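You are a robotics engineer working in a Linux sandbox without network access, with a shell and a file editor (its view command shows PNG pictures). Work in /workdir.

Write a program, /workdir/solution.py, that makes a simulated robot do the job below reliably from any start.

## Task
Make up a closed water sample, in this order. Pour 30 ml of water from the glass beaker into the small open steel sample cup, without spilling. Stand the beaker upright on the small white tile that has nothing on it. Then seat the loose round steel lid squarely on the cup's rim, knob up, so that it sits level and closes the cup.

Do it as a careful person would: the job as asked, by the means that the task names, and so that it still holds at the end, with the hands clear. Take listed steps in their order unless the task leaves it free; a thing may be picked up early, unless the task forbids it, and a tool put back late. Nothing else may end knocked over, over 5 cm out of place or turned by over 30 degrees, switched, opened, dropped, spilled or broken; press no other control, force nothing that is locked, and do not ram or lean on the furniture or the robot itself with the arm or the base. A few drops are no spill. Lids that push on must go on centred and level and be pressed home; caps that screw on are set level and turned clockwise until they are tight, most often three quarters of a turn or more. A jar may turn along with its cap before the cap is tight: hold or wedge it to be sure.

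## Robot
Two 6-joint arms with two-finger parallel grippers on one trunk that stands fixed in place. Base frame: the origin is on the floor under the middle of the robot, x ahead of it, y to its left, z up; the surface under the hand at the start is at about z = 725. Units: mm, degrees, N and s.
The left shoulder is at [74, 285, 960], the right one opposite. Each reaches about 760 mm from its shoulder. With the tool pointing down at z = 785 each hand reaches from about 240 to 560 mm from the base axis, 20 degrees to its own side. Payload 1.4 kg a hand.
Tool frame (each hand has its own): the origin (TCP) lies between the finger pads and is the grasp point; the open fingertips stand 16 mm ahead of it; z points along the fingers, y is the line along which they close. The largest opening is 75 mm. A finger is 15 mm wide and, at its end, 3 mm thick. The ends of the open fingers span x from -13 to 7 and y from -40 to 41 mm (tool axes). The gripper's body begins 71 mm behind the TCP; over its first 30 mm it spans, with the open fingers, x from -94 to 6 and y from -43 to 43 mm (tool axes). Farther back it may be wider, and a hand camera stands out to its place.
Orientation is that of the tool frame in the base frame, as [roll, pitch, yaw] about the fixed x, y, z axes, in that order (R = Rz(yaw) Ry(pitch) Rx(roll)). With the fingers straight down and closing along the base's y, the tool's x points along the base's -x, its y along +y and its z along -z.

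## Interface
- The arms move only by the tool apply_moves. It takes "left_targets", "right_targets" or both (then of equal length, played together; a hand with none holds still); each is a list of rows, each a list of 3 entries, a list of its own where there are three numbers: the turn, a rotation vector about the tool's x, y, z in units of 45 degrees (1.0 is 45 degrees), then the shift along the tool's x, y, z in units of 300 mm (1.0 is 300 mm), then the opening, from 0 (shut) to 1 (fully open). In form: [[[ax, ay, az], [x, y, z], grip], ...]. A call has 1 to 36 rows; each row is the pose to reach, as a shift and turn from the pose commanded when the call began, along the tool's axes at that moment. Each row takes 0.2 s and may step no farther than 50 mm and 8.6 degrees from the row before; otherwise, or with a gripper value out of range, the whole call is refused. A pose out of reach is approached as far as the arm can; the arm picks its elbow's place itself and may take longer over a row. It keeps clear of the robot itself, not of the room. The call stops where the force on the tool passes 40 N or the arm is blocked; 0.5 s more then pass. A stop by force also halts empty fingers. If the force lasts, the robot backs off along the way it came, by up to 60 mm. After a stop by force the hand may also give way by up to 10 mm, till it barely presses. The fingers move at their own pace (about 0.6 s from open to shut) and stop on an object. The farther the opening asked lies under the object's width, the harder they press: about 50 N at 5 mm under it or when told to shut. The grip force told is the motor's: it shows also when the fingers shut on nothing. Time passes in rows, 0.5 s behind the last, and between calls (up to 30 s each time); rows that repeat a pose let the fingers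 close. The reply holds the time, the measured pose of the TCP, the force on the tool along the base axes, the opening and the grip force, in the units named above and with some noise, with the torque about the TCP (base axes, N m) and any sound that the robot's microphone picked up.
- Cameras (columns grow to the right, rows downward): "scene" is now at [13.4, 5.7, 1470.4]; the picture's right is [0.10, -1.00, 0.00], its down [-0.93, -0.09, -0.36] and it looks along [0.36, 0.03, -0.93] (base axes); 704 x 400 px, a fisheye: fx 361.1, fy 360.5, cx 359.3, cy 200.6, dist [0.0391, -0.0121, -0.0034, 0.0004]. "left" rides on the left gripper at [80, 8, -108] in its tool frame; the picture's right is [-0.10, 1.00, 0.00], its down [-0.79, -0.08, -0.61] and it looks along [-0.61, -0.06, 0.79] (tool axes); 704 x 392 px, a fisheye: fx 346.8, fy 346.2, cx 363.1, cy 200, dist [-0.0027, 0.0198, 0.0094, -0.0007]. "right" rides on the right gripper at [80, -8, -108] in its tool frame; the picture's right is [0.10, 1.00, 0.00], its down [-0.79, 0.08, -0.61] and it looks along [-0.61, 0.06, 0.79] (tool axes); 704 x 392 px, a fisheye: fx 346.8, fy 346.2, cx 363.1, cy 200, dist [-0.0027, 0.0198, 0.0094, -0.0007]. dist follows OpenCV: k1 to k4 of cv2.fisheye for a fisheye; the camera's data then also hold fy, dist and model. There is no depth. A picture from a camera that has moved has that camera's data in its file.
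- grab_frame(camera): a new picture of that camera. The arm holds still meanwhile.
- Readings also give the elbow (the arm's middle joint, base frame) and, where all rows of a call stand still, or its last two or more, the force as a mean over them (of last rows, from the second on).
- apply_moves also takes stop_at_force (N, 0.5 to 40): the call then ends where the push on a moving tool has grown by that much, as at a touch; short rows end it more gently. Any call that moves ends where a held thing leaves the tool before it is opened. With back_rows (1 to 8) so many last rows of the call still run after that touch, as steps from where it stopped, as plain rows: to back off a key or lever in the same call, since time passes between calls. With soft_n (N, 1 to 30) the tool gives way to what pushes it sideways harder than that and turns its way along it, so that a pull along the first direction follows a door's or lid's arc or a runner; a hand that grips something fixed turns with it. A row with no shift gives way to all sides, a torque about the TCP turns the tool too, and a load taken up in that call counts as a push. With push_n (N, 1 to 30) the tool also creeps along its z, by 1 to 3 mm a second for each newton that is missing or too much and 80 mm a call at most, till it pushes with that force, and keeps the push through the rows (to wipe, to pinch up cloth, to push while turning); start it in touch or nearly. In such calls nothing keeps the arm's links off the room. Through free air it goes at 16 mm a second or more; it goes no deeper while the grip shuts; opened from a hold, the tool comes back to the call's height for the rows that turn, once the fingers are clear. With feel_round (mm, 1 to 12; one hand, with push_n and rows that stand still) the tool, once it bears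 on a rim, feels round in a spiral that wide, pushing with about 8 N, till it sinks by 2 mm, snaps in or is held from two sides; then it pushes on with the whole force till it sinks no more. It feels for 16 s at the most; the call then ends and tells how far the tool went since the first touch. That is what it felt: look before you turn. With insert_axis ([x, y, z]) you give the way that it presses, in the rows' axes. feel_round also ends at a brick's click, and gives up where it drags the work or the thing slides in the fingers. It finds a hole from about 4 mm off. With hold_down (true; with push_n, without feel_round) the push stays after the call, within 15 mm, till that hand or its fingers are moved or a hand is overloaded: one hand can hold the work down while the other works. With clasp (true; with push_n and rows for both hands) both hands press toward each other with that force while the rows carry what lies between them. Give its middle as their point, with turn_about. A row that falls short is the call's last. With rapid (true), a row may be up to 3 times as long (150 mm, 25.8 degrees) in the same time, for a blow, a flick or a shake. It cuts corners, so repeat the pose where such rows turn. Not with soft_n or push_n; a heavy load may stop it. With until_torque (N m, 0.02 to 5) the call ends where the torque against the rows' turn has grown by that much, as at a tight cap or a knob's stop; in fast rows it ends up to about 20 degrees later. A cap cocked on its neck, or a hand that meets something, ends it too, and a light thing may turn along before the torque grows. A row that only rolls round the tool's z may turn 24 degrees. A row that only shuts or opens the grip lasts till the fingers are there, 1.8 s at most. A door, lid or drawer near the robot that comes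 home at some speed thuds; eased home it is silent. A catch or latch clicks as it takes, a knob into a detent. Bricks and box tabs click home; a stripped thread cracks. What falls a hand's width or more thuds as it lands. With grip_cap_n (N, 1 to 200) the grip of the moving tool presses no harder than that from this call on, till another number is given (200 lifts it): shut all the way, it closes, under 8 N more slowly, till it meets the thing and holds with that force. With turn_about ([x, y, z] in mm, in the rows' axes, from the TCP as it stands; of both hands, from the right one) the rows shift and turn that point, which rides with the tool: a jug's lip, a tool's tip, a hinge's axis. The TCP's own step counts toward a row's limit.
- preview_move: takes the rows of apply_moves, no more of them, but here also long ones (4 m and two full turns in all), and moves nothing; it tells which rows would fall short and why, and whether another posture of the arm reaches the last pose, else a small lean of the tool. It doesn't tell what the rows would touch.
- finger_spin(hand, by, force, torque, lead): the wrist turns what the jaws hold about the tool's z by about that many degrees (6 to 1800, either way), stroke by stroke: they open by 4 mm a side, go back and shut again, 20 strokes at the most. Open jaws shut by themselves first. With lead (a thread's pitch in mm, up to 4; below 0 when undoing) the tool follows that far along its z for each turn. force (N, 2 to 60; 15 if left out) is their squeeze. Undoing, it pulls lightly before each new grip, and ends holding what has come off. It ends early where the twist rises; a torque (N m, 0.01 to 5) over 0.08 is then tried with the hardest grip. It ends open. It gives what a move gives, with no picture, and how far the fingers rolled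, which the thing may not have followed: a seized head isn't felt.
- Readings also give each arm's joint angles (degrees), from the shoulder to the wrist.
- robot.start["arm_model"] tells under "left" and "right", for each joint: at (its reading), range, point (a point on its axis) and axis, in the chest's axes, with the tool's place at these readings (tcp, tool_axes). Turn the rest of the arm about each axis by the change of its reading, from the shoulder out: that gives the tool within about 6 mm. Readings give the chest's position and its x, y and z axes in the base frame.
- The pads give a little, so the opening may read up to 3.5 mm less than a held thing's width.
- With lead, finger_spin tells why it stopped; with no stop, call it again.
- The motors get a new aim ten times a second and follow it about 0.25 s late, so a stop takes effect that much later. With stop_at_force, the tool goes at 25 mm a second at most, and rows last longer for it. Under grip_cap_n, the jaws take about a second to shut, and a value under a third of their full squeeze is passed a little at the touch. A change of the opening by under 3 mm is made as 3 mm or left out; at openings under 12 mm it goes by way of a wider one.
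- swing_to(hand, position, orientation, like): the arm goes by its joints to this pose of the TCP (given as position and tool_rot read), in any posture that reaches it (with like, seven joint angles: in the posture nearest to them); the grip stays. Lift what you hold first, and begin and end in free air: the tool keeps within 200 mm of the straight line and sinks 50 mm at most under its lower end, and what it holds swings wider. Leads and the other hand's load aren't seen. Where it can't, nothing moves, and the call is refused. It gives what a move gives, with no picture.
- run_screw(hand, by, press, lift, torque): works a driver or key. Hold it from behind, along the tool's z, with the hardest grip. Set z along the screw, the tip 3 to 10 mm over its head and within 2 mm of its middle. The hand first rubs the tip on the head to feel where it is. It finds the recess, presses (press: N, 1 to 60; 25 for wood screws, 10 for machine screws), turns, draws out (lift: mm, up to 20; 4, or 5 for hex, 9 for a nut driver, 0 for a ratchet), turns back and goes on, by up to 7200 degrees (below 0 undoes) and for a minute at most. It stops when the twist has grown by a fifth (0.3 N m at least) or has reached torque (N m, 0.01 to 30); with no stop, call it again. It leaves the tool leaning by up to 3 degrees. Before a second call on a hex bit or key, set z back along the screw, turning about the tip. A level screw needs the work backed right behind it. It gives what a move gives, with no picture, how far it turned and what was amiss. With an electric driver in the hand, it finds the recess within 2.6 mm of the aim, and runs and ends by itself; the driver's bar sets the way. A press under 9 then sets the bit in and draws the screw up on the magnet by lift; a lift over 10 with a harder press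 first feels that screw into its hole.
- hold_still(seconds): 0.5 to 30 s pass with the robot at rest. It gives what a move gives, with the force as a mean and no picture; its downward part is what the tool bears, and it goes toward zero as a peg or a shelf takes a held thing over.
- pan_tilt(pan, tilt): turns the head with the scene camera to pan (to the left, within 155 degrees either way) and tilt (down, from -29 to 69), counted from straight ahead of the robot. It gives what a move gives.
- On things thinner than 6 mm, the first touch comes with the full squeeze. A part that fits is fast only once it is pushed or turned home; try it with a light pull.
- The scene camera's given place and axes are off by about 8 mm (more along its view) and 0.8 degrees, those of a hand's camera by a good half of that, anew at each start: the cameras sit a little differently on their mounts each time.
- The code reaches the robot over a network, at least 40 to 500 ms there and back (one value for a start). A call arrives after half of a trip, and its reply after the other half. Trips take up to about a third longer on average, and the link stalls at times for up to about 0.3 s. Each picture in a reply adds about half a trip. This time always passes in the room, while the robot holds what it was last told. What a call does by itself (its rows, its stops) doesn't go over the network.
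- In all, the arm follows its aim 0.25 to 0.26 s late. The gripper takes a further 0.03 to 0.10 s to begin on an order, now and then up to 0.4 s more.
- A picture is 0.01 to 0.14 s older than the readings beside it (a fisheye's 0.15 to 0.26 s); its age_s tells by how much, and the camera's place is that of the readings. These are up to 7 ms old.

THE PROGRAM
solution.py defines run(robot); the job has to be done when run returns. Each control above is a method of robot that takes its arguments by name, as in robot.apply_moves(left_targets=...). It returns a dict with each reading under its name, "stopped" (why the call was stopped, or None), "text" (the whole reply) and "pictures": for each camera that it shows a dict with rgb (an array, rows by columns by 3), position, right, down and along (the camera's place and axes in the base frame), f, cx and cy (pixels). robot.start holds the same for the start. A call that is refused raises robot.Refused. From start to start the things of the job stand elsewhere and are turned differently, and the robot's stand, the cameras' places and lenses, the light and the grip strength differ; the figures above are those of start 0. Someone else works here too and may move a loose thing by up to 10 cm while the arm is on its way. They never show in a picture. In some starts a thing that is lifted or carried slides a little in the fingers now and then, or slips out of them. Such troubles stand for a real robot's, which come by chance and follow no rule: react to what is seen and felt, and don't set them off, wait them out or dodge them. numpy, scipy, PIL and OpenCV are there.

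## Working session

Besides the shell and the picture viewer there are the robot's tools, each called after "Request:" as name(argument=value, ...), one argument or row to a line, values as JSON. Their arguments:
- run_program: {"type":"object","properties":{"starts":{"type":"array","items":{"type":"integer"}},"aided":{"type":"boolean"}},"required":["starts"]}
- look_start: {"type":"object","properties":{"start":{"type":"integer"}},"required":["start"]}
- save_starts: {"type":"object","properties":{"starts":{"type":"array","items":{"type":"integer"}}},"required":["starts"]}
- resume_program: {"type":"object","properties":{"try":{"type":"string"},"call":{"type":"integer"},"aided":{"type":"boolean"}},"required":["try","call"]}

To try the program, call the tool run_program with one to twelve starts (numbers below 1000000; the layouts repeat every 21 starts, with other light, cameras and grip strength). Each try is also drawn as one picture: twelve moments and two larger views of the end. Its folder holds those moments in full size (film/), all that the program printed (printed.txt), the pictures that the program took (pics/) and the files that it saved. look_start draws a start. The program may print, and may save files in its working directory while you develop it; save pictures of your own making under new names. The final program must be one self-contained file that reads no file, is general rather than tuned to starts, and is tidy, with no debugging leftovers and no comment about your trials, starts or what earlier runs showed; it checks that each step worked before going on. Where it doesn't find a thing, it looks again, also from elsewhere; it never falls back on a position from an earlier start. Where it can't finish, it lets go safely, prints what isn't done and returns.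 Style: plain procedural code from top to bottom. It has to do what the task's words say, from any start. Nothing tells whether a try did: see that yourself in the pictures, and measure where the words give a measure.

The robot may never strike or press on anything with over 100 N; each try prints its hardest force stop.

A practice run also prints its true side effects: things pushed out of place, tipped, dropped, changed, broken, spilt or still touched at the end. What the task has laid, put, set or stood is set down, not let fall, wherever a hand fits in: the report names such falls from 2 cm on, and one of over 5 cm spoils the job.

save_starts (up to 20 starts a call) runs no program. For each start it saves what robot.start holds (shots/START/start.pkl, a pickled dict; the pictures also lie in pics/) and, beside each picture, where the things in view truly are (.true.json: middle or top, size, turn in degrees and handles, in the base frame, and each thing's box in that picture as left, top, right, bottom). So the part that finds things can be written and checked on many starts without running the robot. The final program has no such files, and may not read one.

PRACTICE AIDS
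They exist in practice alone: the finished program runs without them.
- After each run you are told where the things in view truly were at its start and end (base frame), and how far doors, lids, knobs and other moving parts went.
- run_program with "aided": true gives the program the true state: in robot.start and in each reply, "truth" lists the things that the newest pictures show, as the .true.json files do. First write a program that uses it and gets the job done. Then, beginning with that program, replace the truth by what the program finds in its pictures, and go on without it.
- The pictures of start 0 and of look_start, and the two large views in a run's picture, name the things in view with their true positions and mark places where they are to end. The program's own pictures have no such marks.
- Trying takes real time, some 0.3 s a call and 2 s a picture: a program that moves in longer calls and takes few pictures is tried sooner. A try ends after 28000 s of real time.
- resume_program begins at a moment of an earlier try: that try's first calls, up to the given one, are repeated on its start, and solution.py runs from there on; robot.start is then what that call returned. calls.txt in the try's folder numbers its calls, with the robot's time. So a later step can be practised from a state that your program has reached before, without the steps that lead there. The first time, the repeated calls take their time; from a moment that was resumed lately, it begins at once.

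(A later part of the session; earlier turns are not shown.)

```bash
cd /workdir; sed -n 1,520p prog.py
```

```text
"""Pour 30 ml from the beaker into the cup, stand the beaker on the empty tile, put the lid on the cup.

The left hand works the beaker while the right hand's camera watches; the right hand then moves the lid.
The arms' readings are a few degrees off, so every fine move is steered by outlines fitted to pictures.
Lengths are in mm, angles in degrees, volumes in ml.
"""
import cv2
import numpy as np
from scipy.spatial.transform import Rotation

UP = np.array([0.0, 0.0, 1.0])
LEVEL = np.eye(3)
ROUND = np.arange(0, 360, 7.5)

SAMPLE = 30.0
BENCH = 725.0
BEAKER_R, BEAKER_H, SPOUT = 34.2, 95.0, 3.3
CUP_R, CUP_IN, CUP_H, CUP_FLOOR = 31.2, 25.9, 41.0, 1.0
LID_R, LID_H, KNOB_R, KNOB_H = 32.55, 3.5, 6.0, 15.5
TILE_HALF, TILE_H = np.array([105.0, 68.0]), 6.0
ML_PER_MM, ML_PER_DEGREE = np.pi * CUP_IN ** 2 / 1000, 4.3

PARK = dict(left=[250.0, 430.0, 1000.0], right=[250.0, -430.0, 1000.0])
SHOULDER = dict(left=np.array([60.0, 300.0, 0.0]), right=np.array([60.0, -300.0, 0.0]))
LENS = dict(left=np.array([80.0, 8.0, -108.0]), right=np.array([80.0, -8.0, -108.0]))
FINGER = np.array([[[6.2, 37.5, 15.5], [-4.8, 37.5, 15.5]], [[-8.8, 37.5, 11.6], [-26.8, 37.5, -12.0]],
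                   [[8.2, 39.4, 12.2], [8.2, 43.0, -7.8]], [[8.2, 43.8, -12.8], [8.2, 53.2, -35.8]]])
BULK = np.array([[80, 0, -108], [-70, 0, -88], [-20, 40, -88], [-20, -40, -88], [-15, 40, -25], [-15, -40, -25]])
BULK_RADIUS = np.array([35, 32, 32, 32, 15, 15])
DECK_EDGE, DECK_TOP = 163.0, 860.0

HELD = dict(left="beaker", right="lid")
HELD_WIDTH = dict(left=(63, 74), right=(6, 15))
POUR_PITCH, POUR_SIDE = 34, 55
SURE_FAR = dict(beaker=0.68, cup=0.82, lid=0.9, tile=1.25)
SURE_NEAR = dict(beaker=0.4, cup=0.55, lid=0.55, tile=0.4)

STATE, ARM, PLACE, YAW = {}, {}, {}, {}


class Trouble(Exception):
    """A step did not work out."""


def note(*a): pass  #DEV


# ---------------------------------------------------------------- geometry

def turn(degrees):
    return Rotation.from_rotvec(np.array(degrees, float), degrees=True).as_matrix()


def turn_of(R):
    return Rotation.from_matrix(R).as_rotvec(degrees=True)


def norm(v):
    return np.linalg.norm(v)


def unit(v):
    return v / (np.linalg.norm(v, axis=-1, keepdims=True) + 1e-12)


def heading(angle):
    a = np.radians(angle)
    return np.stack([np.cos(a), np.sin(a), 0 * a], -1)


def azimuth(v):
    return np.degrees(np.arctan2(v[1], v[0]))


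def wrap(angle):
    return (angle + 180) % 360 - 180


def between(a, b):
    """The least rotation that takes direction a to direction b."""
    axis = np.cross(a, b)
    return turn(unit(axis) * np.degrees(np.arctan2(norm(axis), a @ b)))


def pointing(toward, pitch):
    """Tool orientation with the fingers toward that azimuth and that far below the horizontal."""
    return Rotation.from_euler("xyz", [180, 90 - pitch, 180 + toward], degrees=True).as_matrix()


def at_height(point, height):
    return np.array([point[0], point[1], BENCH + height])


def grid(*spans):
    axes = [np.linspace(-half, half, 2 * int(np.ceil(half / step)) + 1) for half, step in spans]
    return np.stack(np.meshgrid(*axes, indexing="ij"), -1).reshape(-1, len(spans))


# ---------------------------------------------------------------- outlines
# A shape gives curves (points, tangents, kind of edge) for a thing at centre, turned by R.
# The centre of beaker, cup and lid is that of the rim; the beaker's x axis points to its spout.

def ring(centre, R, radius, angles=ROUND):
    points = centre + (np.reshape(radius, (-1, 1)) * heading(angles)) @ R.T
    return points, unit(np.gradient(points, axis=0))


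def segment(a, b, n):
    return np.linspace(a, b, n), np.tile(unit(b - a), (n, 1))


def rim_shape(cam, centre, R, angles=ROUND):
    radius = BEAKER_R + SPOUT * np.maximum(0, 1 - np.abs(wrap(angles)) / 18)
    return [(*ring(centre, R, radius, angles), "dark")]


def beaker_shape(cam, centre, R):
    eye = (cam["at"] - centre) @ R
    half = np.degrees(np.arccos(min(BEAKER_R / norm(eye[:2]), 0.9)))
    front = azimuth(eye) + np.linspace(-half, half, 24)
    sides = ring(centre, R, BEAKER_R, front)[0][[0, -1]]
    return [*rim_shape(cam, centre, R), (*ring(centre - 92.5 * R[:, 2], R, BEAKER_R, front), "step"),
            *[(*segment(p - 8 * R[:, 2], p - 88 * R[:, 2], 20), "step") for p in sides]]


def cup_shape(cam, centre, R):
    return [(*ring(centre, R, radius), "step") for radius in (CUP_R, CUP_IN)]


def lid_shape(cam, centre, R):
    knob = centre + KNOB_H * R[:, 2]
    return [(*ring(centre, R, LID_R), "step"),
            (*ring(knob, between(UP, unit(cam["at"] - knob)), KNOB_R, ROUND[::4]), "step")]


def tile_shape(cam, centre, R):
    corners = [centre + R[:, :2] @ (TILE_HALF * s) for s in ((1, 1), (-1, 1), (-1, -1), (1, -1))]
    return [(*segment(0.95 * a + 0.05 * b, 0.05 * a + 0.95 * b, 14), "step")
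            for a, b in zip(corners, corners[1:] + corners[:1])]


def finger_shape(cam, centre, R):
    return [(*segment(*(centre + (edge * [1, side, 1]) @ R.T), 12), "step") for side in (-1, 1) for edge in FINGER]


SHAPE = dict(beaker=beaker_shape, cup=cup_shape, lid=lid_shape, tile=tile_shape)
HEIGHT = dict(beaker=BEAKER_H, cup=CUP_H, lid=LID_H, tile=TILE_H)


# ---------------------------------------------------------------- pictures

def camera(picture):
    """The camera's data, with maps of how clearly and which way steps and dark lines run in its picture."""
    rgb = picture["rgb"].astype(np.float32)
    log = cv2.GaussianBlur(np.log(rgb + 15), (0, 0), 0.8)
    gy, gx = np.gradient(log, axis=(0, 1))
    size = (gx * gx + gy * gy).sum(-1)
    step = np.dstack([(gx * gx - gy * gy).sum(-1), 2 * (gx * gy).sum(-1)]) / (size + 12 * np.median(size))[..., None]
    xy, xx = np.gradient(gx.mean(-1))
    yy = np.gradient(gy.mean(-1), axis=0)
    bend = np.hypot(xx - yy, 2 * xy)
    dark = np.dstack([xx - yy, 2 * xy]) / np.hypot(bend, 6 * np.median(bend))[..., None]
    axes = np.array([picture["right"], picture["down"], picture["along"]]).T
    return dict(soft=cv2.GaussianBlur(rgb, (0, 0), 0.6), step=step, dark=dark, light=log.mean(-1),
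                blue=log[..., 2] - log[..., 0], free=np.pad(np.ones_like(size[4:-4, 4:-4]), 4),
                rgb=rgb,  #DEV
                at=np.array(picture["position"], float), R=Rotation.from_matrix(axes).as_matrix(),
                dist=[float(k) for k in picture["dist"]], **{k: float(picture[k]) for k in ("f", "fy", "cx", "cy")})


def masked(cam, outline):
    """The camera with the part of its picture that a thing with this outline hides left out."""
    hidden = cv2.fillPoly(np.zeros_like(cam["free"]), [np.int32(np.round(project(cam, outline)))], 1)
    free = cam["free"] * (1 - cv2.dilate(hidden, np.ones((5, 5))))
    return dict(cam, free=free, step=cam["step"] * free[..., None])


def pixel(cam, x, y, z):
    """Column and row of points given along the fisheye camera's own axes."""
    r = np.sqrt(x * x + y * y) + 1e-6
    t = np.arctan2(r, z)
    t2, k = t * t, cam["dist"]
    d = t * (1 + t2 * (k[0] + t2 * (k[1] + t2 * (k[2] + t2 * k[3])))) / r
    return x * d * cam["f"] + cam["cx"], y * d * cam["fy"] + cam["cy"]


def project(cam, points):
    return np.stack(pixel(cam, *np.moveaxis((points - cam["at"]) @ cam["R"], -1, 0)), -1)


def sample(image, uv):
    return cv2.remap(image, uv.astype(np.float32), None, cv2.INTER_LINEAR)


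def across(cam, points, tangents):
    uv = project(cam, points)
    t = unit(project(cam, points + 0.1 * tangents) - uv)
    return uv, t, t[:, ::-1] * [1, -1]


def match(cam, curves, shifts=np.zeros((1, 3))):
    """How well the curves follow edges of the picture, for each shift of them."""
    parts = np.array_split(np.float32(shifts @ cam["R"]).T[..., None], len(shifts) // 500 + 1, axis=1)
    total = 0
    for points, tangents, kind in curves:
        n = across(cam, points, tangents)[2]
        way = np.float32([n[:, 0] ** 2 - n[:, 1] ** 2, 2 * n[:, 0] * n[:, 1]]).T.ravel()
        q = np.float32((points - cam["at"]) @ cam["R"]).T[:, None]
        total += np.concatenate([cv2.remap(cam[kind], *pixel(cam, *(q + part)), cv2.INTER_LINEAR)
                                 .reshape(-1, len(way)) @ way for part in parts])
    return total / sum(len(curve[0]) for curve in curves)


def edges(cam, points, tangents, kind, reach):
    """The edge next to each point of a curve: its pixel, its normal and how clear it is."""
    uv, t, n = across(cam, points, tangents)
    s = np.arange(-reach - 2, reach + 2.01, 0.5)
    p = np.mean([sample(cam["soft"], uv[:, None] + s[:, None] * n[:, None] + k * t[:, None])
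                 for k in (-1.2, 0, 1.2)], 0)
    if kind == "step":
        g = np.linalg.norm(p[:, 5:-3] - p[:, 3:-5] + 0.5 * (p[:, 6:-2] - p[:, 2:-6]), axis=-1)
    else:
        g = np.maximum((np.minimum(p[:, 8:], p[:, :-8]) - p[:, 4:-4]).sum(-1), 0)
    s, row = s[4:-4], np.arange(len(uv))
    clear = g ** 2 / (g ** 2 + 12.0 ** 2)
    peak = (g[:, 1:-1] >= g[:, :-2]) & (g[:, 1:-1] > g[:, 2:])
    i = 1 + (peak * (clear * g ** 0.3 * np.exp(-(s / reach) ** 2))[:, 1:-1]).argmax(1)
    a, b, c = g[row, i - 1], g[row, i], g[row, i + 1]
    offset = s[i] + np.clip(0.25 * (a - c) / np.minimum(a - 2 * b + c, -1e-6), -0.5, 0.5)
    found = uv + offset[:, None] * n
    return found, n, clear[row, i] * peak.any(1) * sample(cam["free"], found[None])[0]


def fit(cam, shape, centre, R, shift=20, tilt=5, spin=0.01, reaches=(5, 4, 3, 2, 2)):
    """Draw a shape onto the edges near it; shift, tilt and spin say how unsure the given pose is.

    Returns the centre, the rotation and the share of the outline in view that lies on a clear edge.
    """
    def curves(x):
        return shape(cam, centre + x[:3], R @ turn(x[3:]))

    def misfit(x):
        return ((project(cam, np.concatenate([c[0] for c in curves(x)])) - found) * normal).sum(1)

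    x, prior = np.zeros(6), 1 / np.array([shift, shift, shift, tilt, tilt, spin]) ** 2
    for reach in reaches:
        found, normal, clear = map(np.concatenate, zip(*[edges(cam, *c, reach) for c in curves(x)]))
        r = misfit(x)
        J = np.stack([(misfit(x + 0.1 * e) - r) / 0.1 for e in np.eye(6)], 1)
        d = np.zeros(6)
        for scale in reach / np.array([1, 2, 3, 3]):
            w = clear / (1 + ((r + J @ d) / scale) ** 2) ** 2
            d = -np.linalg.solve(J.T @ (w[:, None] * J) + np.diag(prior), J.T @ (w * r) + prior * x)
        x = x + d
    visible = max(sample(cam["free"], found[None]).mean(), 0.5)
    return centre + x[:3], R @ turn(x[3:]), float(np.mean(clear * np.exp(-((r + J @ d) / 0.9) ** 2)) / visible)


def best(fits):
    return max(fits, key=lambda f: f[2])


def track(cam, shape, centre, R, span, lean=0, **unsure):
    """Find a shape again within span mm and lean degrees of where it is expected."""
    distance = norm(centre - cam["at"])
    shifts = grid((span, distance / 240), (span, distance / 240), (span, distance / 40))
    shifts = shifts @ between(UP, unit(cam["at"] - centre)).T
    starts = []
    for tilt in grid((lean, 5), (lean, 5), (0, 1)):
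        score = match(cam, shape(cam, centre, R @ turn(tilt)), shifts)
        starts.append((centre + shifts[score.argmax()], R @ turn(tilt), score.max()))
    starts.sort(key=lambda s: -s[2])
    return best(fit(cam, shape, *s[:2], **unsure) for s in starts[:4])


def peaks(cam, shape, centre, blocks, shifts):
    """The best place for an upright shape in each block, best first."""
    found = []
    for block in centre + blocks:
        score = match(cam, shape(cam, block, LEVEL), shifts)
        found.append((block + shifts[score.argmax()], score.max()))
    return sorted(found, key=lambda f: -f[1])


def looks_like(cam, kind, centre):
    """A bonus for the signs beyond its outline that this is the thing: bench around it, and its shine inside."""
    around = project(cam, ring(at_height(centre, 10), LEVEL, 70)[0])[None]
    heights = (10, 50, 90) if kind == "beaker" else (HEIGHT[kind],)
    inside = np.concatenate([ring(at_height(centre, h), LEVEL, np.resize([10, 15, 20], 48))[0] for h in heights])
    paler = sample(cam["light"], project(cam, inside)[None]) - np.median(sample(cam["light"], around))
    low, middle, spread = np.percentile(paler, 20), np.median(paler), paler.std()
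    shine = dict(lid=low > 0.2, cup=low < 0.2 < spread, beaker=0.05 < middle < 0.4 and spread < 0.24)[kind]
    bench = np.median(sample(cam["blue"], around)) > 0.15 * np.percentile(cam["blue"], 90)
    return 0.1 * bench + 0.1 * shine + 0.1 * (bench and shine)


def find_tile(cam, centre, half, yaws):
    """The plainest white oblong of the tile's size within half (x, y) of centre: its place, turn and score."""
    mm = 4
    points = centre + grid((half[0] + 140, mm), (half[1] + 140, mm), (0, 1))
    points = points.reshape(len(np.unique(points[:, 0])), -1, 3)
    light, blue = (sample(cam[layer], project(cam, points)) for layer in ("light", "blue"))
    bench = blue > 0.5 * np.percentile(blue, 90)
    white = ~bench & (light > np.median(light[bench]) + 0.5)
    plain = white & (np.hypot(*np.gradient(light)) < 0.06)
    offsets = grid((140, mm), (140, mm), (0, 1))
    found = []
    for yaw in yaws:
        out = (np.abs(offsets @ turn(yaw * UP))[:, :2] - TILE_HALF).max(1).reshape(71, 71)
        inner, border = out < -8, (out > 4) & (out < 20)
        score = (cv2.filter2D(np.float32(plain) - bench, -1, inner / inner.sum())
                 + cv2.filter2D(np.float32(bench) - white, -1, border / border.sum()))[35:-35, 35:-35]
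        found.append((points[35:-35, 35:-35].reshape(-1, 3)[score.argmax()], turn(yaw * UP), score.max()))
    return best(found)


def spout_votes(cam, centre, R):
    """For every second degree of azimuth, how much the picture speaks for the beaker's spout being there."""
    angles, upright = np.arange(0, 360, 2), between(UP, R[:, 2])
    score = np.array([match(cam, rim_shape(cam, centre, upright @ turn(a * UP), angles))[0] for a in angles])
    return score - score.mean()


def water_in_cup(cam, known):
    """The amount in the cup, read off the water's edge on the far wall at or above the known amount; or None."""
    depths = max(3.5, known / ML_PER_MM - 1.5) + np.arange(-1.25, 12, 0.25)
    around = heading(azimuth(PLACE["cup"] - cam["at"]) + np.linspace(-55, 55, 56))
    wall = at_height(PLACE["cup"], CUP_FLOOR) + CUP_IN * around + depths[:, None, None] * UP
    ray = cam["at"] - wall
    mouth = wall + ray * (PLACE["cup"][2] - wall[..., 2:]) / ray[..., 2:]
    visible = (np.linalg.norm(mouth - PLACE["cup"], axis=-1) < CUP_IN - 1.5)[:-10]
    grey = cv2.blur(sample(cam["soft"], project(cam, wall)).mean(-1), (1, 3))
    paler = np.tanh((grey[2:-8] - grey[8:-2]) / 8)
    score = (paler * visible).sum(1) / (visible.sum(1) + 5)
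    top = score >= 0.85 * score.max()
    top &= np.abs(np.arange(len(score)) - score.argmax()) < 6
    note('   water %.1f ml score %.2f' % (depths[5:-5][top].mean() * ML_PER_MM if top.any() else -1, score.max()))  #DEV
    return depths[5:-5][top].mean() * ML_PER_MM if score.max() > 0.4 else None


def levelled(cam, seen, R, place):
    """The camera in the frame in which a thing seen there and turned by R stands upright at place."""
    Q = between(R[:, 2], UP)
    return dict(cam, at=place + Q @ (cam["at"] - seen), R=Q @ cam["R"])


# ---------------------------------------------------------------- arms

def pose(hand):
    reply = STATE["reply"]
    return (np.array(reply[hand + "_position"], float),
            Rotation.from_euler("xyz", reply[hand + "_tool_rot"], degrees=True).as_matrix())


def width(hand):
    return STATE["reply"][hand + "_gripper_width"]


def rows(hand, poses):
    """Rows that take the measured pose to these poses; the command keeps its lead over the reading."""
    p0, R0 = pose(hand)
    return {hand + "_targets": [[(turn_of(R0.T @ R) / 45).tolist(), (R0.T @ (p - p0) / 300).tolist(), ARM[hand]["grip"]]
                                for p, R in poses]}


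def radial(hand, point):
    return azimuth(point - SHOULDER[hand])


def reachable(hand, poses, margin=12):
    """Whether the arm can go through the poses, with a margin both to its own body and to its full stretch."""
    probes = [(p + margin * way, R) for p, R in poses for way in (heading(180), heading(radial(hand, p)))]
    return "every row is in reach" in STATE["robot"].preview_move(**rows(hand, probes))["text"]


def workable(hand, poses, place, others=()):
    """Whether the hand reaches the poses, keeps off the other things and sees the place past the robot's deck."""
    near = at_height(place, 0) + BEAKER_R * heading(180)
    for p, R in poses:
        eye = p + R @ LENS[hand]
        if np.interp(DECK_TOP, [near[2], eye[2]], [near[0], eye[0]]) < DECK_EDGE:
            return False
        for other in others:
            x, y, z = (p + BULK @ R.T - PLACE[other]).T
            if (np.hypot(np.maximum(np.hypot(x, y) - BEAKER_R, 0), np.maximum(z, 0)) < BULK_RADIUS).any():
                return False
    return reachable(hand, poses)


def play(hand, poses, **options):
    reply = STATE["reply"] = STATE["robot"].apply_moves(**rows(hand, poses), **options)
    if 'out of reach' in reply['text']: note('SHORT', reply['text'].split('can: ')[1].split('\n')[0])  #DEV
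    if reply["stopped"] and not options:
        raise Trouble(f"the {hand} arm was stopped: {reply['stopped']}")
    if "out of reach" in reply["text"] and norm(poses[-1][0] - pose(hand)[0]) > 20:
        raise Trouble(f"the {hand} arm fell short of its goal")


def path(start, poses, step):
    """Poses at most step mm, or a fifth as many degrees, apart."""
    dense = []
    for (p0, R0), (p1, R1) in zip([start, *poses], poses):
        spin = turn_of(R0.T @ R1)
        n = int(max(norm(p1 - p0), 5 * norm(spin)) / step) + 1
        dense += [(p0 + (p1 - p0) * i / n, R0 @ turn(spin * i / n)) for i in range(1, n + 1)]
    return dense


def move(hand, *poses, step=25, tries=0, within=1.0):
    """Go through the poses, then correct the soft arm's lag up to tries times, till it reads within so many mm."""
    p, R = poses[-1]
    while poses:
        poses = path(pose(hand), poses, step)
        play(hand, poses[:36])
        poses = poses[36:]
    for _ in range(tries):
        here, turned = pose(hand)
        if max(norm(p - here), 2.5 * norm(turn_of(turned.T @ R))) < within:
            break
        play(hand, path((here, turned), [(p, R)], min(step, 10))[:36])
    note('   move', hand, p, 'err', p - pose(hand)[0], turn_of(R @ pose(hand)[1].T), 'F', STATE['reply'][hand + '_force'], 'w', width(hand))  #DEV


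def set_grip(hand, opening):
    ARM[hand]["grip"] = opening
    play(hand, [pose(hand)] * 4)


def press_down(hand, seconds, **options):
    """Let the hand sink till what it holds bears on something."""
    p = pose(hand)[0]  #DEV
    play(hand, [pose(hand)] * int(5 * seconds), insert_axis=(-UP @ pose(hand)[1]).tolist(), **options)
    note('press', pose(hand)[0] - p, STATE['reply'][hand + '_force'], STATE['reply']['stopped'], [l for l in STATE['reply']['text'].split('\n') if not l.startswith(('left_', 'right_', 'chest', 'head', 'time'))])  #DEV


def wait(seconds):
    STATE["reply"] = STATE["robot"].hold_still(seconds=seconds)


def look(name):
    cam = camera(STATE["robot"].grab_frame(camera=name)["pictures"][name])
    if name in ARM:
        cam["at"] = cam["at"] - pose(name)[1] @ ARM[name]["mount"]
    return cam


def calibrate(hand):
    """Learn how the camera sits on its mount from where it shows the open fingers."""
    p, R = pose(hand)
    seen, _, quality = track(look(hand), finger_shape, p, R, 16, tilt=0.01)
    note('mount', hand, R.T @ (seen - p), '%.2f' % quality)  #DEV
    if quality > ARM[hand]["mount quality"]:
        ARM[hand].update({"mount": ARM[hand]["mount"] + R.T @ (seen - p), "mount quality": quality})


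def park(hand):
    """Lift the hand and take it to its own side, out of the head camera's view; a held beaker stays upright."""
    p, R = pose(hand)
    if hand == "left" and ARM[hand]["hold"]:
        rest = hand_for(ARM[hand]["hold"], *stand_pose(np.array([420, 270, BENCH]), -15, 90))
        move(hand, (at_height(p, 145), R), rest, step=15)
    else:
        move(hand, (p + max(0, BENCH + 190 - p[2]) * UP, R), (np.array(PARK[hand]), pointing(0, 90)))


# ---------------------------------------------------------------- finding things

def survey(*kinds):
    """Find the things with the head camera, turning the head for another look while one is in doubt."""
    middle, scores = np.array([470.0, -60.0, BENCH]), dict.fromkeys(kinds, 0)
    for pan, tilt in ((0, 62), (25, 55), (-25, 55)):
        doubtful = [kind for kind in kinds if scores[kind] < SURE_FAR[kind]]
        if not doubtful:
            break
        STATE["reply"] = STATE["robot"].pan_tilt(pan=pan, tilt=tilt)
        cam = STATE["overview"] = look("scene")
        for kind in doubtful:
            if kind == "tile":
                centre, R, score = find_tile(cam, middle + TILE_H * UP, (300, 400), range(0, 180, 3))
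            else:
                found = peaks(cam, SHAPE[kind], middle + HEIGHT[kind] * UP, grid((300, 100), (450, 100), (0, 1)),
                              grid((50, 2.5), (50, 2.5), (0, 1)))
                centre, R, score = best((c, LEVEL, s + looks_like(cam, kind, c) - 0.15 * taken(kind, c))
                                        for c, s in found)
            note('survey', kind, centre, '%.2f' % score)  #DEV
            if score > scores[kind]:
                scores[kind], PLACE[kind], YAW[kind] = score, centre, azimuth(R[:, 0])
    missing = [kind for kind in kinds if scores[kind] < 0.7 * SURE_FAR[kind]]
    if missing:
        raise Trouble("can't find the " + " and the ".join(missing))


def taken(kind, place):
    """Whether another round thing is known to stand at that place."""
    return any(norm((place - PLACE[other])[:2]) < 45 for other in PLACE if other not in (kind, "tile"))


def find(cam, kind):
    """Fit the thing in a hand's picture, within 15 cm of where it was last seen; None if it isn't there."""
    if kind == "tile":
        centre, R, _ = find_tile(cam, PLACE[kind], (130, 130), YAW[kind] + np.arange(-30, 31, 3))
        centre, R, quality = fit(cam, tile_shape, centre, R, spin=5, reaches=(12, 8, 5, 3, 2, 2))
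    else:
        shape = rim_shape if kind == "beaker" else SHAPE[kind]
        found = peaks(cam, shape, PLACE[kind], grid((120, 60), (120, 60), (0, 1)), grid((30, 1.5), (30, 1.5), (24, 8)))
        found = [c for c, _ in found if norm(c - PLACE[kind]) < 30 or not taken(kind, c)]
        centre, R, quality = best(track(cam, shape, c, LEVEL, 5, 4) for c in found[:3])
    note('find', kind, centre, turn_of(between(UP, R[:, 2])), '%.2f' % quality)  #DEV
    if quality < SURE_NEAR[kind]:
        return None
    PLACE[kind], YAW[kind] = at_height(centre, HEIGHT[kind]), azimuth(R[:, 0])
    return centre, R


def follow(cam, kind, centre, R, span, lean=0, **unsure):
    """Track a thing that should be close to where it was."""
    centre, R, quality = track(cam, SHAPE[kind], centre, R, span, lean, **unsure)
    note('  follow', kind, centre, turn_of(between(UP, R[:, 2])), '%.2f' % quality)  #DEV
    if quality < 0.55 * SURE_NEAR[kind]:
        raise Trouble(f"the {kind} isn't where it was")
```

```bash
cd /workdir; sed -n 520,1100p prog.py
```

```text
        raise Trouble(f"the {kind} isn't where it was")
    return centre, R


def go_and_view(hand, poses, place, others=(), **how):
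    """Move to the first of the poses from which the hand's camera can see the place."""
    for candidate in poses:
        if workable(hand, [candidate], place, others):
            return move(hand, candidate, **how)
    raise Trouble(f"the {hand} arm can't reach a place to look from")


def hover(hand, side):
    """Bring the hand's camera over the thing that this hand is to take."""
    place = PLACE[HELD[hand]]
    lens = LENS[hand] + dict(left=210, right=245)[hand] * unit(np.array([-0.4, 0, 1]))
    pitches = (85, 72, 60, 50) if side == 0 and hand == "left" else (72, 60, 85, 100, 115, 50)
    turns = [pointing(radial(hand, place) + side + by, pitch) for pitch in pitches for by in (0, -35, 35)]
    go_and_view(hand, [(place - R @ lens, R) for R in turns], place)
    if ARM[hand]["mount quality"] < 0.6:
        calibrate(hand)


def look_down(hand):
    """Fit the thing from above; look again if it has been moved, and from elsewhere if it doesn't show."""
    kind = HELD[hand]
    for side in (0, 0, 30, -30):
        expected = PLACE[kind]
        hover(hand, side)
        found = find(look(hand), kind)
        if found and norm(PLACE[kind] - expected) < 45:
            return found
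    raise Trouble(f"the {hand} camera doesn't show the {kind}")


def watch(kind, point, sides, distance):
    """Put the right camera aslant over the point, at the first azimuth that the arm reaches, and fit the thing."""
    views = [(point + distance * (0.74 * heading(side) + 0.67 * UP), pointing(side + 180 - by, pitch))
             for side in sides for by, pitch in ((55, 67), (48, 60))]
    go_and_view("right", [(eye - R @ LENS["right"], R) for eye, R in views], point, tries=1, within=5)
    for _ in range(2):
        wait(1)
        found = find(look("right"), kind)
        if found:
            return dict(kind=kind, seen=found[0], R=found[1])
    raise Trouble(f"the right camera doesn't show the {kind}")


# ---------------------------------------------------------------- holding
# A hold is a held thing's pose in the tool frame.

def hold_of(hand_pose, centre, R):
    p, T = hand_pose
    return T.T @ (centre - p), T.T @ R


def hand_for(hold, centre, R):
    T = R @ hold[1].T
    return centre - T @ hold[0], T


def spout_side(hold):
    """The azimuth of the held thing's x axis, which is the beaker's spout, counted from the way the fingers point."""
    return wrap(90 - azimuth(hold[1][1]))


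def carried(hand):
    p, T = pose(hand)
    return p + T @ ARM[hand]["hold"][0], T @ ARM[hand]["hold"][1]


def gripping(hand):
    return HELD_WIDTH[hand][0] < width(hand) < HELD_WIDTH[hand][1] and ARM[hand]["grip"] == 0


def check_hold(hand):
    """See how the thing now sits in the fingers."""
    if not gripping(hand):
        raise Trouble(f"the {HELD[hand]} isn't in the fingers")
    new = hold_of(pose(hand), *follow(look(hand), HELD[hand], *carried(hand), 12, 4))
    note('hold', new[0], new[0] - ARM[hand]['hold'][0], turn_of(ARM[hand]['hold'][1].T @ new[1]), width(hand))  #DEV
    ARM[hand]["hold"] = new


def pick_up(hand, centre, R, height):
    set_grip(hand, 0)
    if not gripping(hand):
        raise Trouble(f"the fingers didn't close on the {HELD[hand]}")
    p, T = pose(hand)
    ARM[hand].update(hold=hold_of((p, T), centre, R), origin=(p, T))
    move(hand, (p + height * UP, T), step=10, tries=2, within=4)
    check_hold(hand)


def let_go(hand, away):
    set_grip(hand, 1)
    ARM[hand]["hold"] = None
    p, T = pose(hand)
    move(hand, (p + away, T), step=7)


def set_down(hand, p, T):
    """Lower the held thing to the bench at about this pose of the hand, and let it go."""
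    move(hand, (p + 10 * UP, T), step=8, tries=2, within=3)
    press_down(hand, 2.5, push_n=3)
    let_go(hand, 75 * UP)


# ---------------------------------------------------------------- taking the beaker

def see_beaker():
    """Fit the beaker from above, and from further sides till it is clear where its spout is."""
    centre, R = look_down("left")
    votes = 0
    for count, side in enumerate((0, -30, 25, -55, 50)):
        if side:
            hover("left", side)
        cam = look("left")
        centre, R, _ = track(cam, rim_shape, centre, R, 14, 4)
        votes = votes + spout_votes(cam, centre, R)
        spout, lead = 2 * votes.argmax(), votes.max() - np.roll(votes, -votes.argmax())[13:-12].max()
        note('spout', wrap(spout), 'lead %.3f' % lead)  #DEV
        centre, R = follow(cam, "beaker", centre, between(UP, R[:, 2]) @ turn(spout * UP), 1)
        if count > 0 and lead > 0.15:
            break
    return centre, R


def grasp_pose(centre, R, toward, pitch, back=0, up=0):
    upright, depth = between(UP, R[:, 2]), np.interp(pitch, [45, 90], [43, 26])
    return centre + upright @ ((up - depth) * UP - (back + 1) * heading(toward)), upright @ pointing(toward, pitch)


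def grasp_path(centre, toward, pitch):
    centre = at_height(centre, BEAKER_H)
    return [grasp_pose(centre, LEVEL, toward, pitch, *offset) for offset in ((52, 55), (52, 0), (0, 0), (0, 35))]


def grasp_beaker(centre, R, toward, pitch, height):
    """Bring the fingers round the beaker from behind, steering by the left camera, and lift it."""
    note('grasp', toward, pitch, 'rel', wrap(toward - radial('left', centre)))  #DEV
    steeper = max(pitch, 48)
    for lean, back, up, span, within in ((steeper, 52, 58, 18, 4), (pitch, 50, 12, 12, 2), (pitch, 40, 0, 6, 1),
                                         (pitch, 20, 0, 5, 1)):
        move("left", grasp_pose(centre, R, toward, lean, back, up), step=15, tries=3, within=within)
        centre, R = follow(look("left"), "beaker", centre, R, span, 2.5, tilt=2)
    move("left", grasp_pose(centre, R, toward, pitch), step=6, tries=2)
    pick_up("left", centre, R, height)
    return centre, R


def free_spot(centre):
    """The beaker's own place if that is at an easy distance from the shoulder, else bare bench nearby that is."""
    def cost(spot):
        ground = np.concatenate([at_height(c, 0) + grid((50, 5), (50, 5), (0, 1)) for c in (spot, (spot + centre) / 2)])
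        covered = sample(cam["blue"], project(cam, ground)[None]) < 0.4 * np.percentile(cam["blue"], 90)
        crowded = min(norm((spot - PLACE[other])[:2]) for other in ("cup", "lid")) < 130
        return norm(spot - centre) + 1000 * (covered.mean() + crowded)

    if 330 < norm((centre - SHOULDER["left"])[:2]) < 470:
        return centre
    cam, sides = STATE["overview"], radial("left", centre) + np.arange(-24, 25, 6)
    return min((SHOULDER["left"] + r * heading(side) + centre[2] * UP for r in (360, 400, 440) for side in sides),
               key=cost)


def turn_beaker(centre, R):
    """Set the beaker down anew, where and turned so that it can be taken for pouring by its spout.

    A beaker too far away to be turned from above is only brought nearer.
    """
    spot, spout = free_spot(centre), azimuth(R[:, 0])
    start, end = radial("left", centre), radial("left", spot)
    by = wrap(end - 25 - POUR_SIDE - spout)
    sides = [side for side in start + np.arange(-100, 101, 10) if abs(abs(wrap(spout - side)) - 90) > 35]
    turning = sorted(sides, key=lambda side: max(abs(side - start), abs(side + by - end)))[:6]
    fetching = sorted(sides, key=lambda side: abs(side - start + 10))[:4]
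    plans = [(pitch, side, by) for pitch in (90, 75) for side in turning]
    plans += [(pitch, side, end - 25 - side) for pitch in (45, POUR_PITCH, 60) for side in fetching]
    for pitch, side, by in plans:
        carry = [grasp_pose(at_height(c, BEAKER_H), LEVEL, side + part * by, pitch, up=up)
                 for c, part, up in (((centre + spot) / 2, 0.5, 35), (spot, 1, 35), (spot, 1, 0))]
        if workable("left", grasp_path(centre, side, pitch) + carry, centre, ["cup"]):
            break
    else:
        raise Trouble("no grasp of the beaker is within reach")
    note('turn to', spot, 'by', by)  #DEV
    standing, R = grasp_beaker(centre, R, side, pitch, 30)
    poses = [hand_for(ARM["left"]["hold"], standing + part * (spot - centre) + up * UP, R @ turn(part * by * UP))
             for part, up in ((0.5, 30), (1, 30), (1, 0))]
    move("left", *poses[:2], step=18, tries=1, within=4)
    check_hold("left")
    PLACE["beaker"] = at_height(spot, BEAKER_H)
    set_down("left", *hand_for(ARM["left"]["hold"], standing + spot - centre, R @ turn(by * UP)))


def take_beaker():
    """Take the beaker from the side with its spout ahead and to the right of the fingers, turning it first if need be."""
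    for _ in range(4):
        centre, R = see_beaker()
        for toward in azimuth(R[:, 0]) + POUR_SIDE + np.array([0, -5]):
            if (-60 < wrap(toward - radial("left", centre)) < 35
                    and workable("left", grasp_path(centre, toward, POUR_PITCH), centre, ["cup"])):
                return grasp_beaker(centre, R, toward, POUR_PITCH, 85)
        turn_beaker(centre, R)
    raise Trouble("the beaker can't be taken for pouring")


# ---------------------------------------------------------------- pouring

def pour_pose(toward, tilt, clear=0):
    """The beaker's pose with its spout over the middle of the cup, as low as its wall allows; or drawn clear of that."""
    R = turn(tilt * heading(toward + 90)) @ turn(toward * UP)
    above = np.interp(tilt, [0, 20, 40, 50, 60, 70, 90], [115, 100, 50, 36, 26, 20, 15])
    lip = PLACE["cup"] + (above + clear) * UP - (2 + clear) * heading(toward)
    return lip - (BEAKER_R + SPOUT) * R[:, 0], R


def plan_pour():
    """The azimuth to pour toward: about square to the arm, so that the wrist does the tipping."""
    for margin in (25, 5):
        for toward in radial("left", PLACE["cup"]) + np.array([-85, -75, -95, -65]):
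            poses = [pour_pose(toward, *stage) for stage in ((0, 25), (40, 25), (55, 0), (78, 0))]
            if reachable("left", [hand_for(ARM["left"]["hold"], *p) for p in poses], margin):
                return toward
    raise Trouble("the cup is out of reach for pouring")


def steer(view, poses, **how):
    """Move the held beaker through these true poses, allowing for the left arm's error as last seen."""
    shift, twist = view.get("error", (0, LEVEL))
    move("left", *[hand_for(ARM["left"]["hold"], centre + shift, twist @ R) for centre, R in poses], **how)


def sight(view, span, lean=0):
    """Fit the cup or tile and the held beaker in the right camera's picture, and learn the left arm's error.

    Returns the camera, levelled on the cup or tile, and the beaker's pose in that frame.
    """
    cam = look("right")
    view["seen"], _ = follow(cam, view["kind"], view["seen"], view["R"], 4, tilt=0.01)
    cam = levelled(cam, view["seen"], view["R"], PLACE[view["kind"]])
    shift, twist = view.get("error", (0, LEVEL))
    read, turned = carried("left")
    for span, lean in ((span, lean), (span + 12, 4)):
        centre, R, quality = track(cam, beaker_shape, read - shift, twist.T @ turned, span, lean, tilt=1 + lean)
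        note('  sight', centre, 'tilt %.1f' % np.degrees(np.arccos(R[2, 2])), 'error', read - centre, turn_of(between(R[:, 2], turned[:, 2])), '%.2f' % quality)  #DEV
        if quality > 0.25 and gripping("left"):
            view["error"] = read - centre, between(R[:, 2], turned[:, 2])
            return cam, centre, R
    raise Trouble("the beaker isn't where the fingers should hold it")


def trickle(view, toward, tilt):
    """Tip the beaker little by little, slower as the cup fills, till the sample is about to be full.

    Each step takes out only a part of the spout's offset, since the soft arm overshoots a full correction.
    """
    step = 0
    for _ in range(70):
        cam, centre, R = sight(view, 4)
        before, seen = STATE["poured"], water_in_cup(cam, STATE["poured"])
        poured = STATE["poured"] = seen or before + ML_PER_DEGREE * step * (before > 0)
        goal, tipped = pour_pose(toward, tilt)
        offset, twist, gain = centre - goal, turn_of(R @ tipped.T), max(poured - before, 0)
        note('TILT', tilt, 'poured', poured, 'lip off', offset, twist)  #DEV
        if poured + gain > SAMPLE - 1 or tilt > 84:
            break
        step = np.clip(0.1 + 0.06 * (SAMPLE - poured) - 0.2 * gain, 0, 1.5) * (norm(offset) < 9)
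        tilt += step
        goal, tipped = pour_pose(toward, tilt)
        steer(view, [(goal + 0.6 * offset, turn(0.7 * twist) @ tipped)], step=5)
    return tilt


def pour():
    if not ARM["left"]["hold"]:
        take_beaker()
    set_grip("right", 0)
    for _ in range(3):
        expected, toward = PLACE["cup"], plan_pour()
        note('way', toward, 'side', spout_side(ARM['left']['hold']))  #DEV
        steer({}, [pour_pose(toward, 0, 25)], step=15, tries=1, within=5)
        view = watch("cup", PLACE["cup"], toward + np.array([50, 62, 38, 75, 25]), 230)
        if norm(PLACE["cup"] - expected) < 35:
            break
        park("right")
    else:
        raise Trouble("the cup doesn't stay in one place")
    check_hold("left")
    tilt = 48
    try:
        steer(view, [pour_pose(toward, 20, 25), pour_pose(toward, 38, 25)], step=15, tries=1, within=4)
        sight(view, 30, 4)
        steer(view, [pour_pose(toward, 43, 8)], step=8, tries=1, within=3)
        sight(view, 8, 2.5)
        for _ in range(3):
            steer(view, [pour_pose(toward, tilt)], step=5)
            tilt = trickle(view, toward, tilt) - 3
            steer(view, [pour_pose(toward, tilt - 3, 2), pour_pose(toward, tilt - 8, 5)], step=10)
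            wait(2)
            STATE["poured"] = water_in_cup(sight(view, 8)[0], STATE["poured"]) or STATE["poured"]
            note('RESULT', STATE['poured'])  #DEV
            if STATE["poured"] > SAMPLE - 2:
                break
    finally:
        steer(view, [pour_pose(toward, t, 20) for t in (tilt - 12, 20, 0)], step=12)
    water_in_cup(sight(view, 12, 4)[0], STATE["poured"])  #DEV
    if STATE["poured"] < SAMPLE - 3:
        raise Trouble(f"the cup shows only {STATE['poured']:.0f} ml")


# ---------------------------------------------------------------- standing the beaker

def stand_pose(spot, toward, gap):
    """The held beaker's pose that far over a spot, with the fingers toward that azimuth."""
    return spot + (BEAKER_H + gap) * UP, turn((toward + spout_side(ARM["left"]["hold"])) * UP)


def plan_stand():
    """Choose a spot well inside the tile that the arm reaches, and the azimuth to come from."""
    axes = turn(YAW["tile"] * UP)[:, :2]
    near = -np.sign(unit(PLACE["tile"] - SHOULDER["left"]) @ axes)
    for part, margin in ((0.2, 35), (0.6, 25), (0.9, 10), (1.1, 0)):
        spot = PLACE["tile"] + axes @ (part * near * (TILE_HALF - BEAKER_R - 12))
        toward = radial("left", spot)
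        poses = [hand_for(ARM["left"]["hold"], *stand_pose(spot, toward, gap)) for gap in (45, 0)]
        if reachable("left", poses, margin):
            note('stand', part, spot)  #DEV
            return spot, toward
    raise Trouble("the tile is out of reach")


def stand_beaker():
    if not ARM["left"]["hold"]:
        take_beaker()
    check_hold("left")
    set_grip("right", 0)
    p, T = pose("right")
    move("right", (p + 50 * UP - 50 * heading(radial("right", p) + 45), T))
    view = watch("tile", PLACE["tile"] + 30 * UP, radial("right", PLACE["tile"]) + np.array([195, 180, 210]), 330)
    spot, toward = plan_stand()
    for gap, span, lean, within in ((50, 25, 4, 4), (22, 8, 2.5, 2), (9, 5, 2.5, 2)):
        steer(view, [stand_pose(spot, toward, gap)], step=15, tries=2, within=within)
        _, centre, R = sight(view, span, lean)
        note('   spot off', centre - stand_pose(spot, toward, gap)[0])  #DEV
    for _ in range(3):
        press_down("left", 2.5, push_n=3)
        _, centre, R = sight(view, 6)
        if centre[2] < PLACE["tile"][2] + BEAKER_H + 7:
            break
    else:
        raise Trouble("the beaker doesn't come down on the tile")
    let_go("left", 20 * UP - 55 * heading(toward))
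    park("left")
    cam = look("right")
    view["seen"], _ = follow(cam, "tile", view["seen"], view["R"], 6, tilt=0.01)
    cam = levelled(cam, view["seen"], view["R"], PLACE["tile"])
    PLACE["beaker"], _ = follow(cam, "beaker", centre, between(R[:, 2], UP) @ R, 12)
    if (np.abs((PLACE["beaker"] - PLACE["tile"]) @ turn(YAW["tile"] * UP))[:2] > TILE_HALF - BEAKER_R).any():
        raise Trouble("the beaker stands over the tile's edge")


# ---------------------------------------------------------------- the lid

def knob_pose(centre, R, toward, pitch, up=0):
    T = between(UP, R[:, 2]) @ pointing(toward, pitch)
    return centre + (KNOB_H + up) * R[:, 2] - T @ [0, 0, 11], T


def plan_knob(centre, pitch):
    """The azimuth from which fingers with this pitch can come down on a knob there; or None."""
    others = ["beaker"] + ["cup"] * bool(norm((centre - PLACE["cup"])[:2]) > 45)
    for toward in radial("right", centre) + np.array([0, 25, -25, 50, -50]):
        if workable("right", [knob_pose(centre, LEVEL, toward, pitch, up) for up in (100, 40, -5)], centre, others):
            return toward
    return None


def take_lid(centre, R):
    """Grasp the lid's knob, steering by the right camera, and lift it."""
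    for pitch in (62, 72, 82, 92, 104, 116, 52):
        toward = plan_knob(centre, pitch)
        if toward is not None and plan_knob(PLACE["cup"], pitch) is not None:
            break
    else:
        raise Trouble("the lid is out of reach")
    note('knob', toward, pitch)  #DEV
    for up, span in ((45, 16), (14, 6), (2, 5)):
        move("right", knob_pose(centre, R, toward, pitch, up), step=12, tries=2)
        centre, R = follow(look("right"), "lid", centre, R, span, 2.5, tilt=2)
    move("right", knob_pose(centre, R, toward, pitch), step=10, tries=2)
    STATE["knob pitch"] = pitch
    pick_up("right", centre, R, BENCH + 115 - centre[2])


def lay_lid():
    """Centre the held lid over the cup, feel it into its seat and let go. Returns the cup's pose as last seen."""
    for height in (75, 95, 110):
        expected, toward = PLACE["cup"], plan_knob(PLACE["cup"], STATE["knob pitch"])
        if toward is None:
            raise Trouble("the cup is out of reach")
        spin = turn((toward + spout_side(ARM["right"]["hold"])) * UP)
        move("right", hand_for(ARM["right"]["hold"], expected + height * UP, spin), step=20, tries=1, within=4)
        check_hold("right")
        found = find(masked(look("right"), ring(*carried("right"), LID_R)[0]), "cup")
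        if found and norm(PLACE["cup"] - expected) < 30:
            break
    else:
        raise Trouble("the right camera doesn't show the cup")
    cup, upright = found[0], between(UP, found[1][:, 2])
    for up in (40, 20):
        goal = hand_for(ARM["right"]["hold"], cup + up * upright[:, 2], upright @ spin)
        move("right", goal, step=10, tries=2, within=1.5)
        cam = look("right")
        lid = follow(cam, "lid", *carried("right"), 6)
        ARM["right"]["hold"] = hold_of(pose("right"), *lid)
        cup, upright = follow(masked(cam, ring(*lid, LID_R)[0]), "cup", cup, upright, 6, tilt=0.5)
    move("right", hand_for(ARM["right"]["hold"], cup + 9 * upright[:, 2], upright @ spin), step=5, tries=1)
    look("right")  #DEV
    press_down("right", 0.6, push_n=4, feel_round=6)
    look("right")  #DEV
    let_go("right", 45 * UP)
    return cup, upright


def close_cup():
    lid = None
    for _ in range(3):
        if not ARM["right"]["hold"]:
            set_grip("right", 1)
            take_lid(*(lid or look_down("right")))
        cup, upright = lay_lid()
        lid = centre, R = follow(look("right"), "lid", cup, upright, 12, 4)
        lean, off = norm(turn_of(between(upright[:, 2], R[:, 2]))), norm(((centre - cup) @ upright)[:2])
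        note('SEAT lean', lean, 'off', (centre - cup) @ upright)  #DEV
        if lean < 1.8 and off < 10:
            return
    raise Trouble(f"the lid leans by {lean:.0f} degrees and lies {off:.0f} mm from where the cup stood")


# ---------------------------------------------------------------- the job

def regroup(kinds):
    """Clear the hands away, with what they still hold, and look anew for those of the things that lie loose."""
    for hand in ("right", "left"):
        if not gripping(hand):
            let_go(hand, 30 * UP)
        park(hand)
        if not ARM[hand]["hold"]:
            calibrate(hand)
    survey(*(kind for kind in kinds if all(kind != HELD[hand] or not ARM[hand]["hold"] for hand in ARM)))


def put_back(hand):
    """Set a held thing down where it was taken from."""
    p, T = ARM[hand]["origin"]
    park(hand)
    move(hand, (at_height(p, 145), T), step=15, tries=1, within=5)
    set_down(hand, p, T)


def attempt(step, kinds, fresh):
    """Try a step of the job a few times, each time from a new look at the bench. Tells whether it worked."""
    for _ in range(4):
        try:
            if not fresh:
                regroup(kinds)
            step()
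            return True
        except (Trouble, STATE["robot"].Refused) as trouble:
            print(f"{step.__name__}: {trouble}")
            note('TROUBLE', trouble)  #DEV
            fresh = False
    return False


def run(robot):
    STATE.update(robot=robot, reply=robot.start, poured=0)
    for hand in PARK:
        ARM[hand] = {"grip": 1, "hold": None, "mount": np.zeros(3), "mount quality": 0}
    steps = [("pour the sample", pour, ("cup", "beaker", "lid", "tile")),
             ("stand the beaker on the tile", stand_beaker, ("beaker", "tile")),
             ("seat the lid on the cup", close_cup, ("cup", "lid"))]
    done = 0
    while done < len(steps) and attempt(*steps[done][1:], fresh=done > 0):
        done += 1
    for hand in ("right", "left"):
        try:
            if ARM[hand]["hold"] and gripping(hand):
                put_back(hand)
            park(hand)
        except (Trouble, robot.Refused) as trouble:
            print(f"clearing the {hand} hand: {trouble}")
    if done < len(steps):
        print("Not done: " + "; ".join(step[0] for step in steps[done:]))
    else:
        print(f"Done: {STATE['poured']:.0f} ml in the closed cup, the beaker on the tile.")
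```

```bash
cd /workdir; cp wrap.py solution.py; ls runs | tail -20
```

```text
008_start14
009_start21
009_start22
009_start23
009_start24
009_start25
009_start26
010_start0
011_start0
012_start3
014_start3
015_start3
016_start12
017_start12
018_start3
019_start15
019_start2
019_start5
019_start9
020_start15
```

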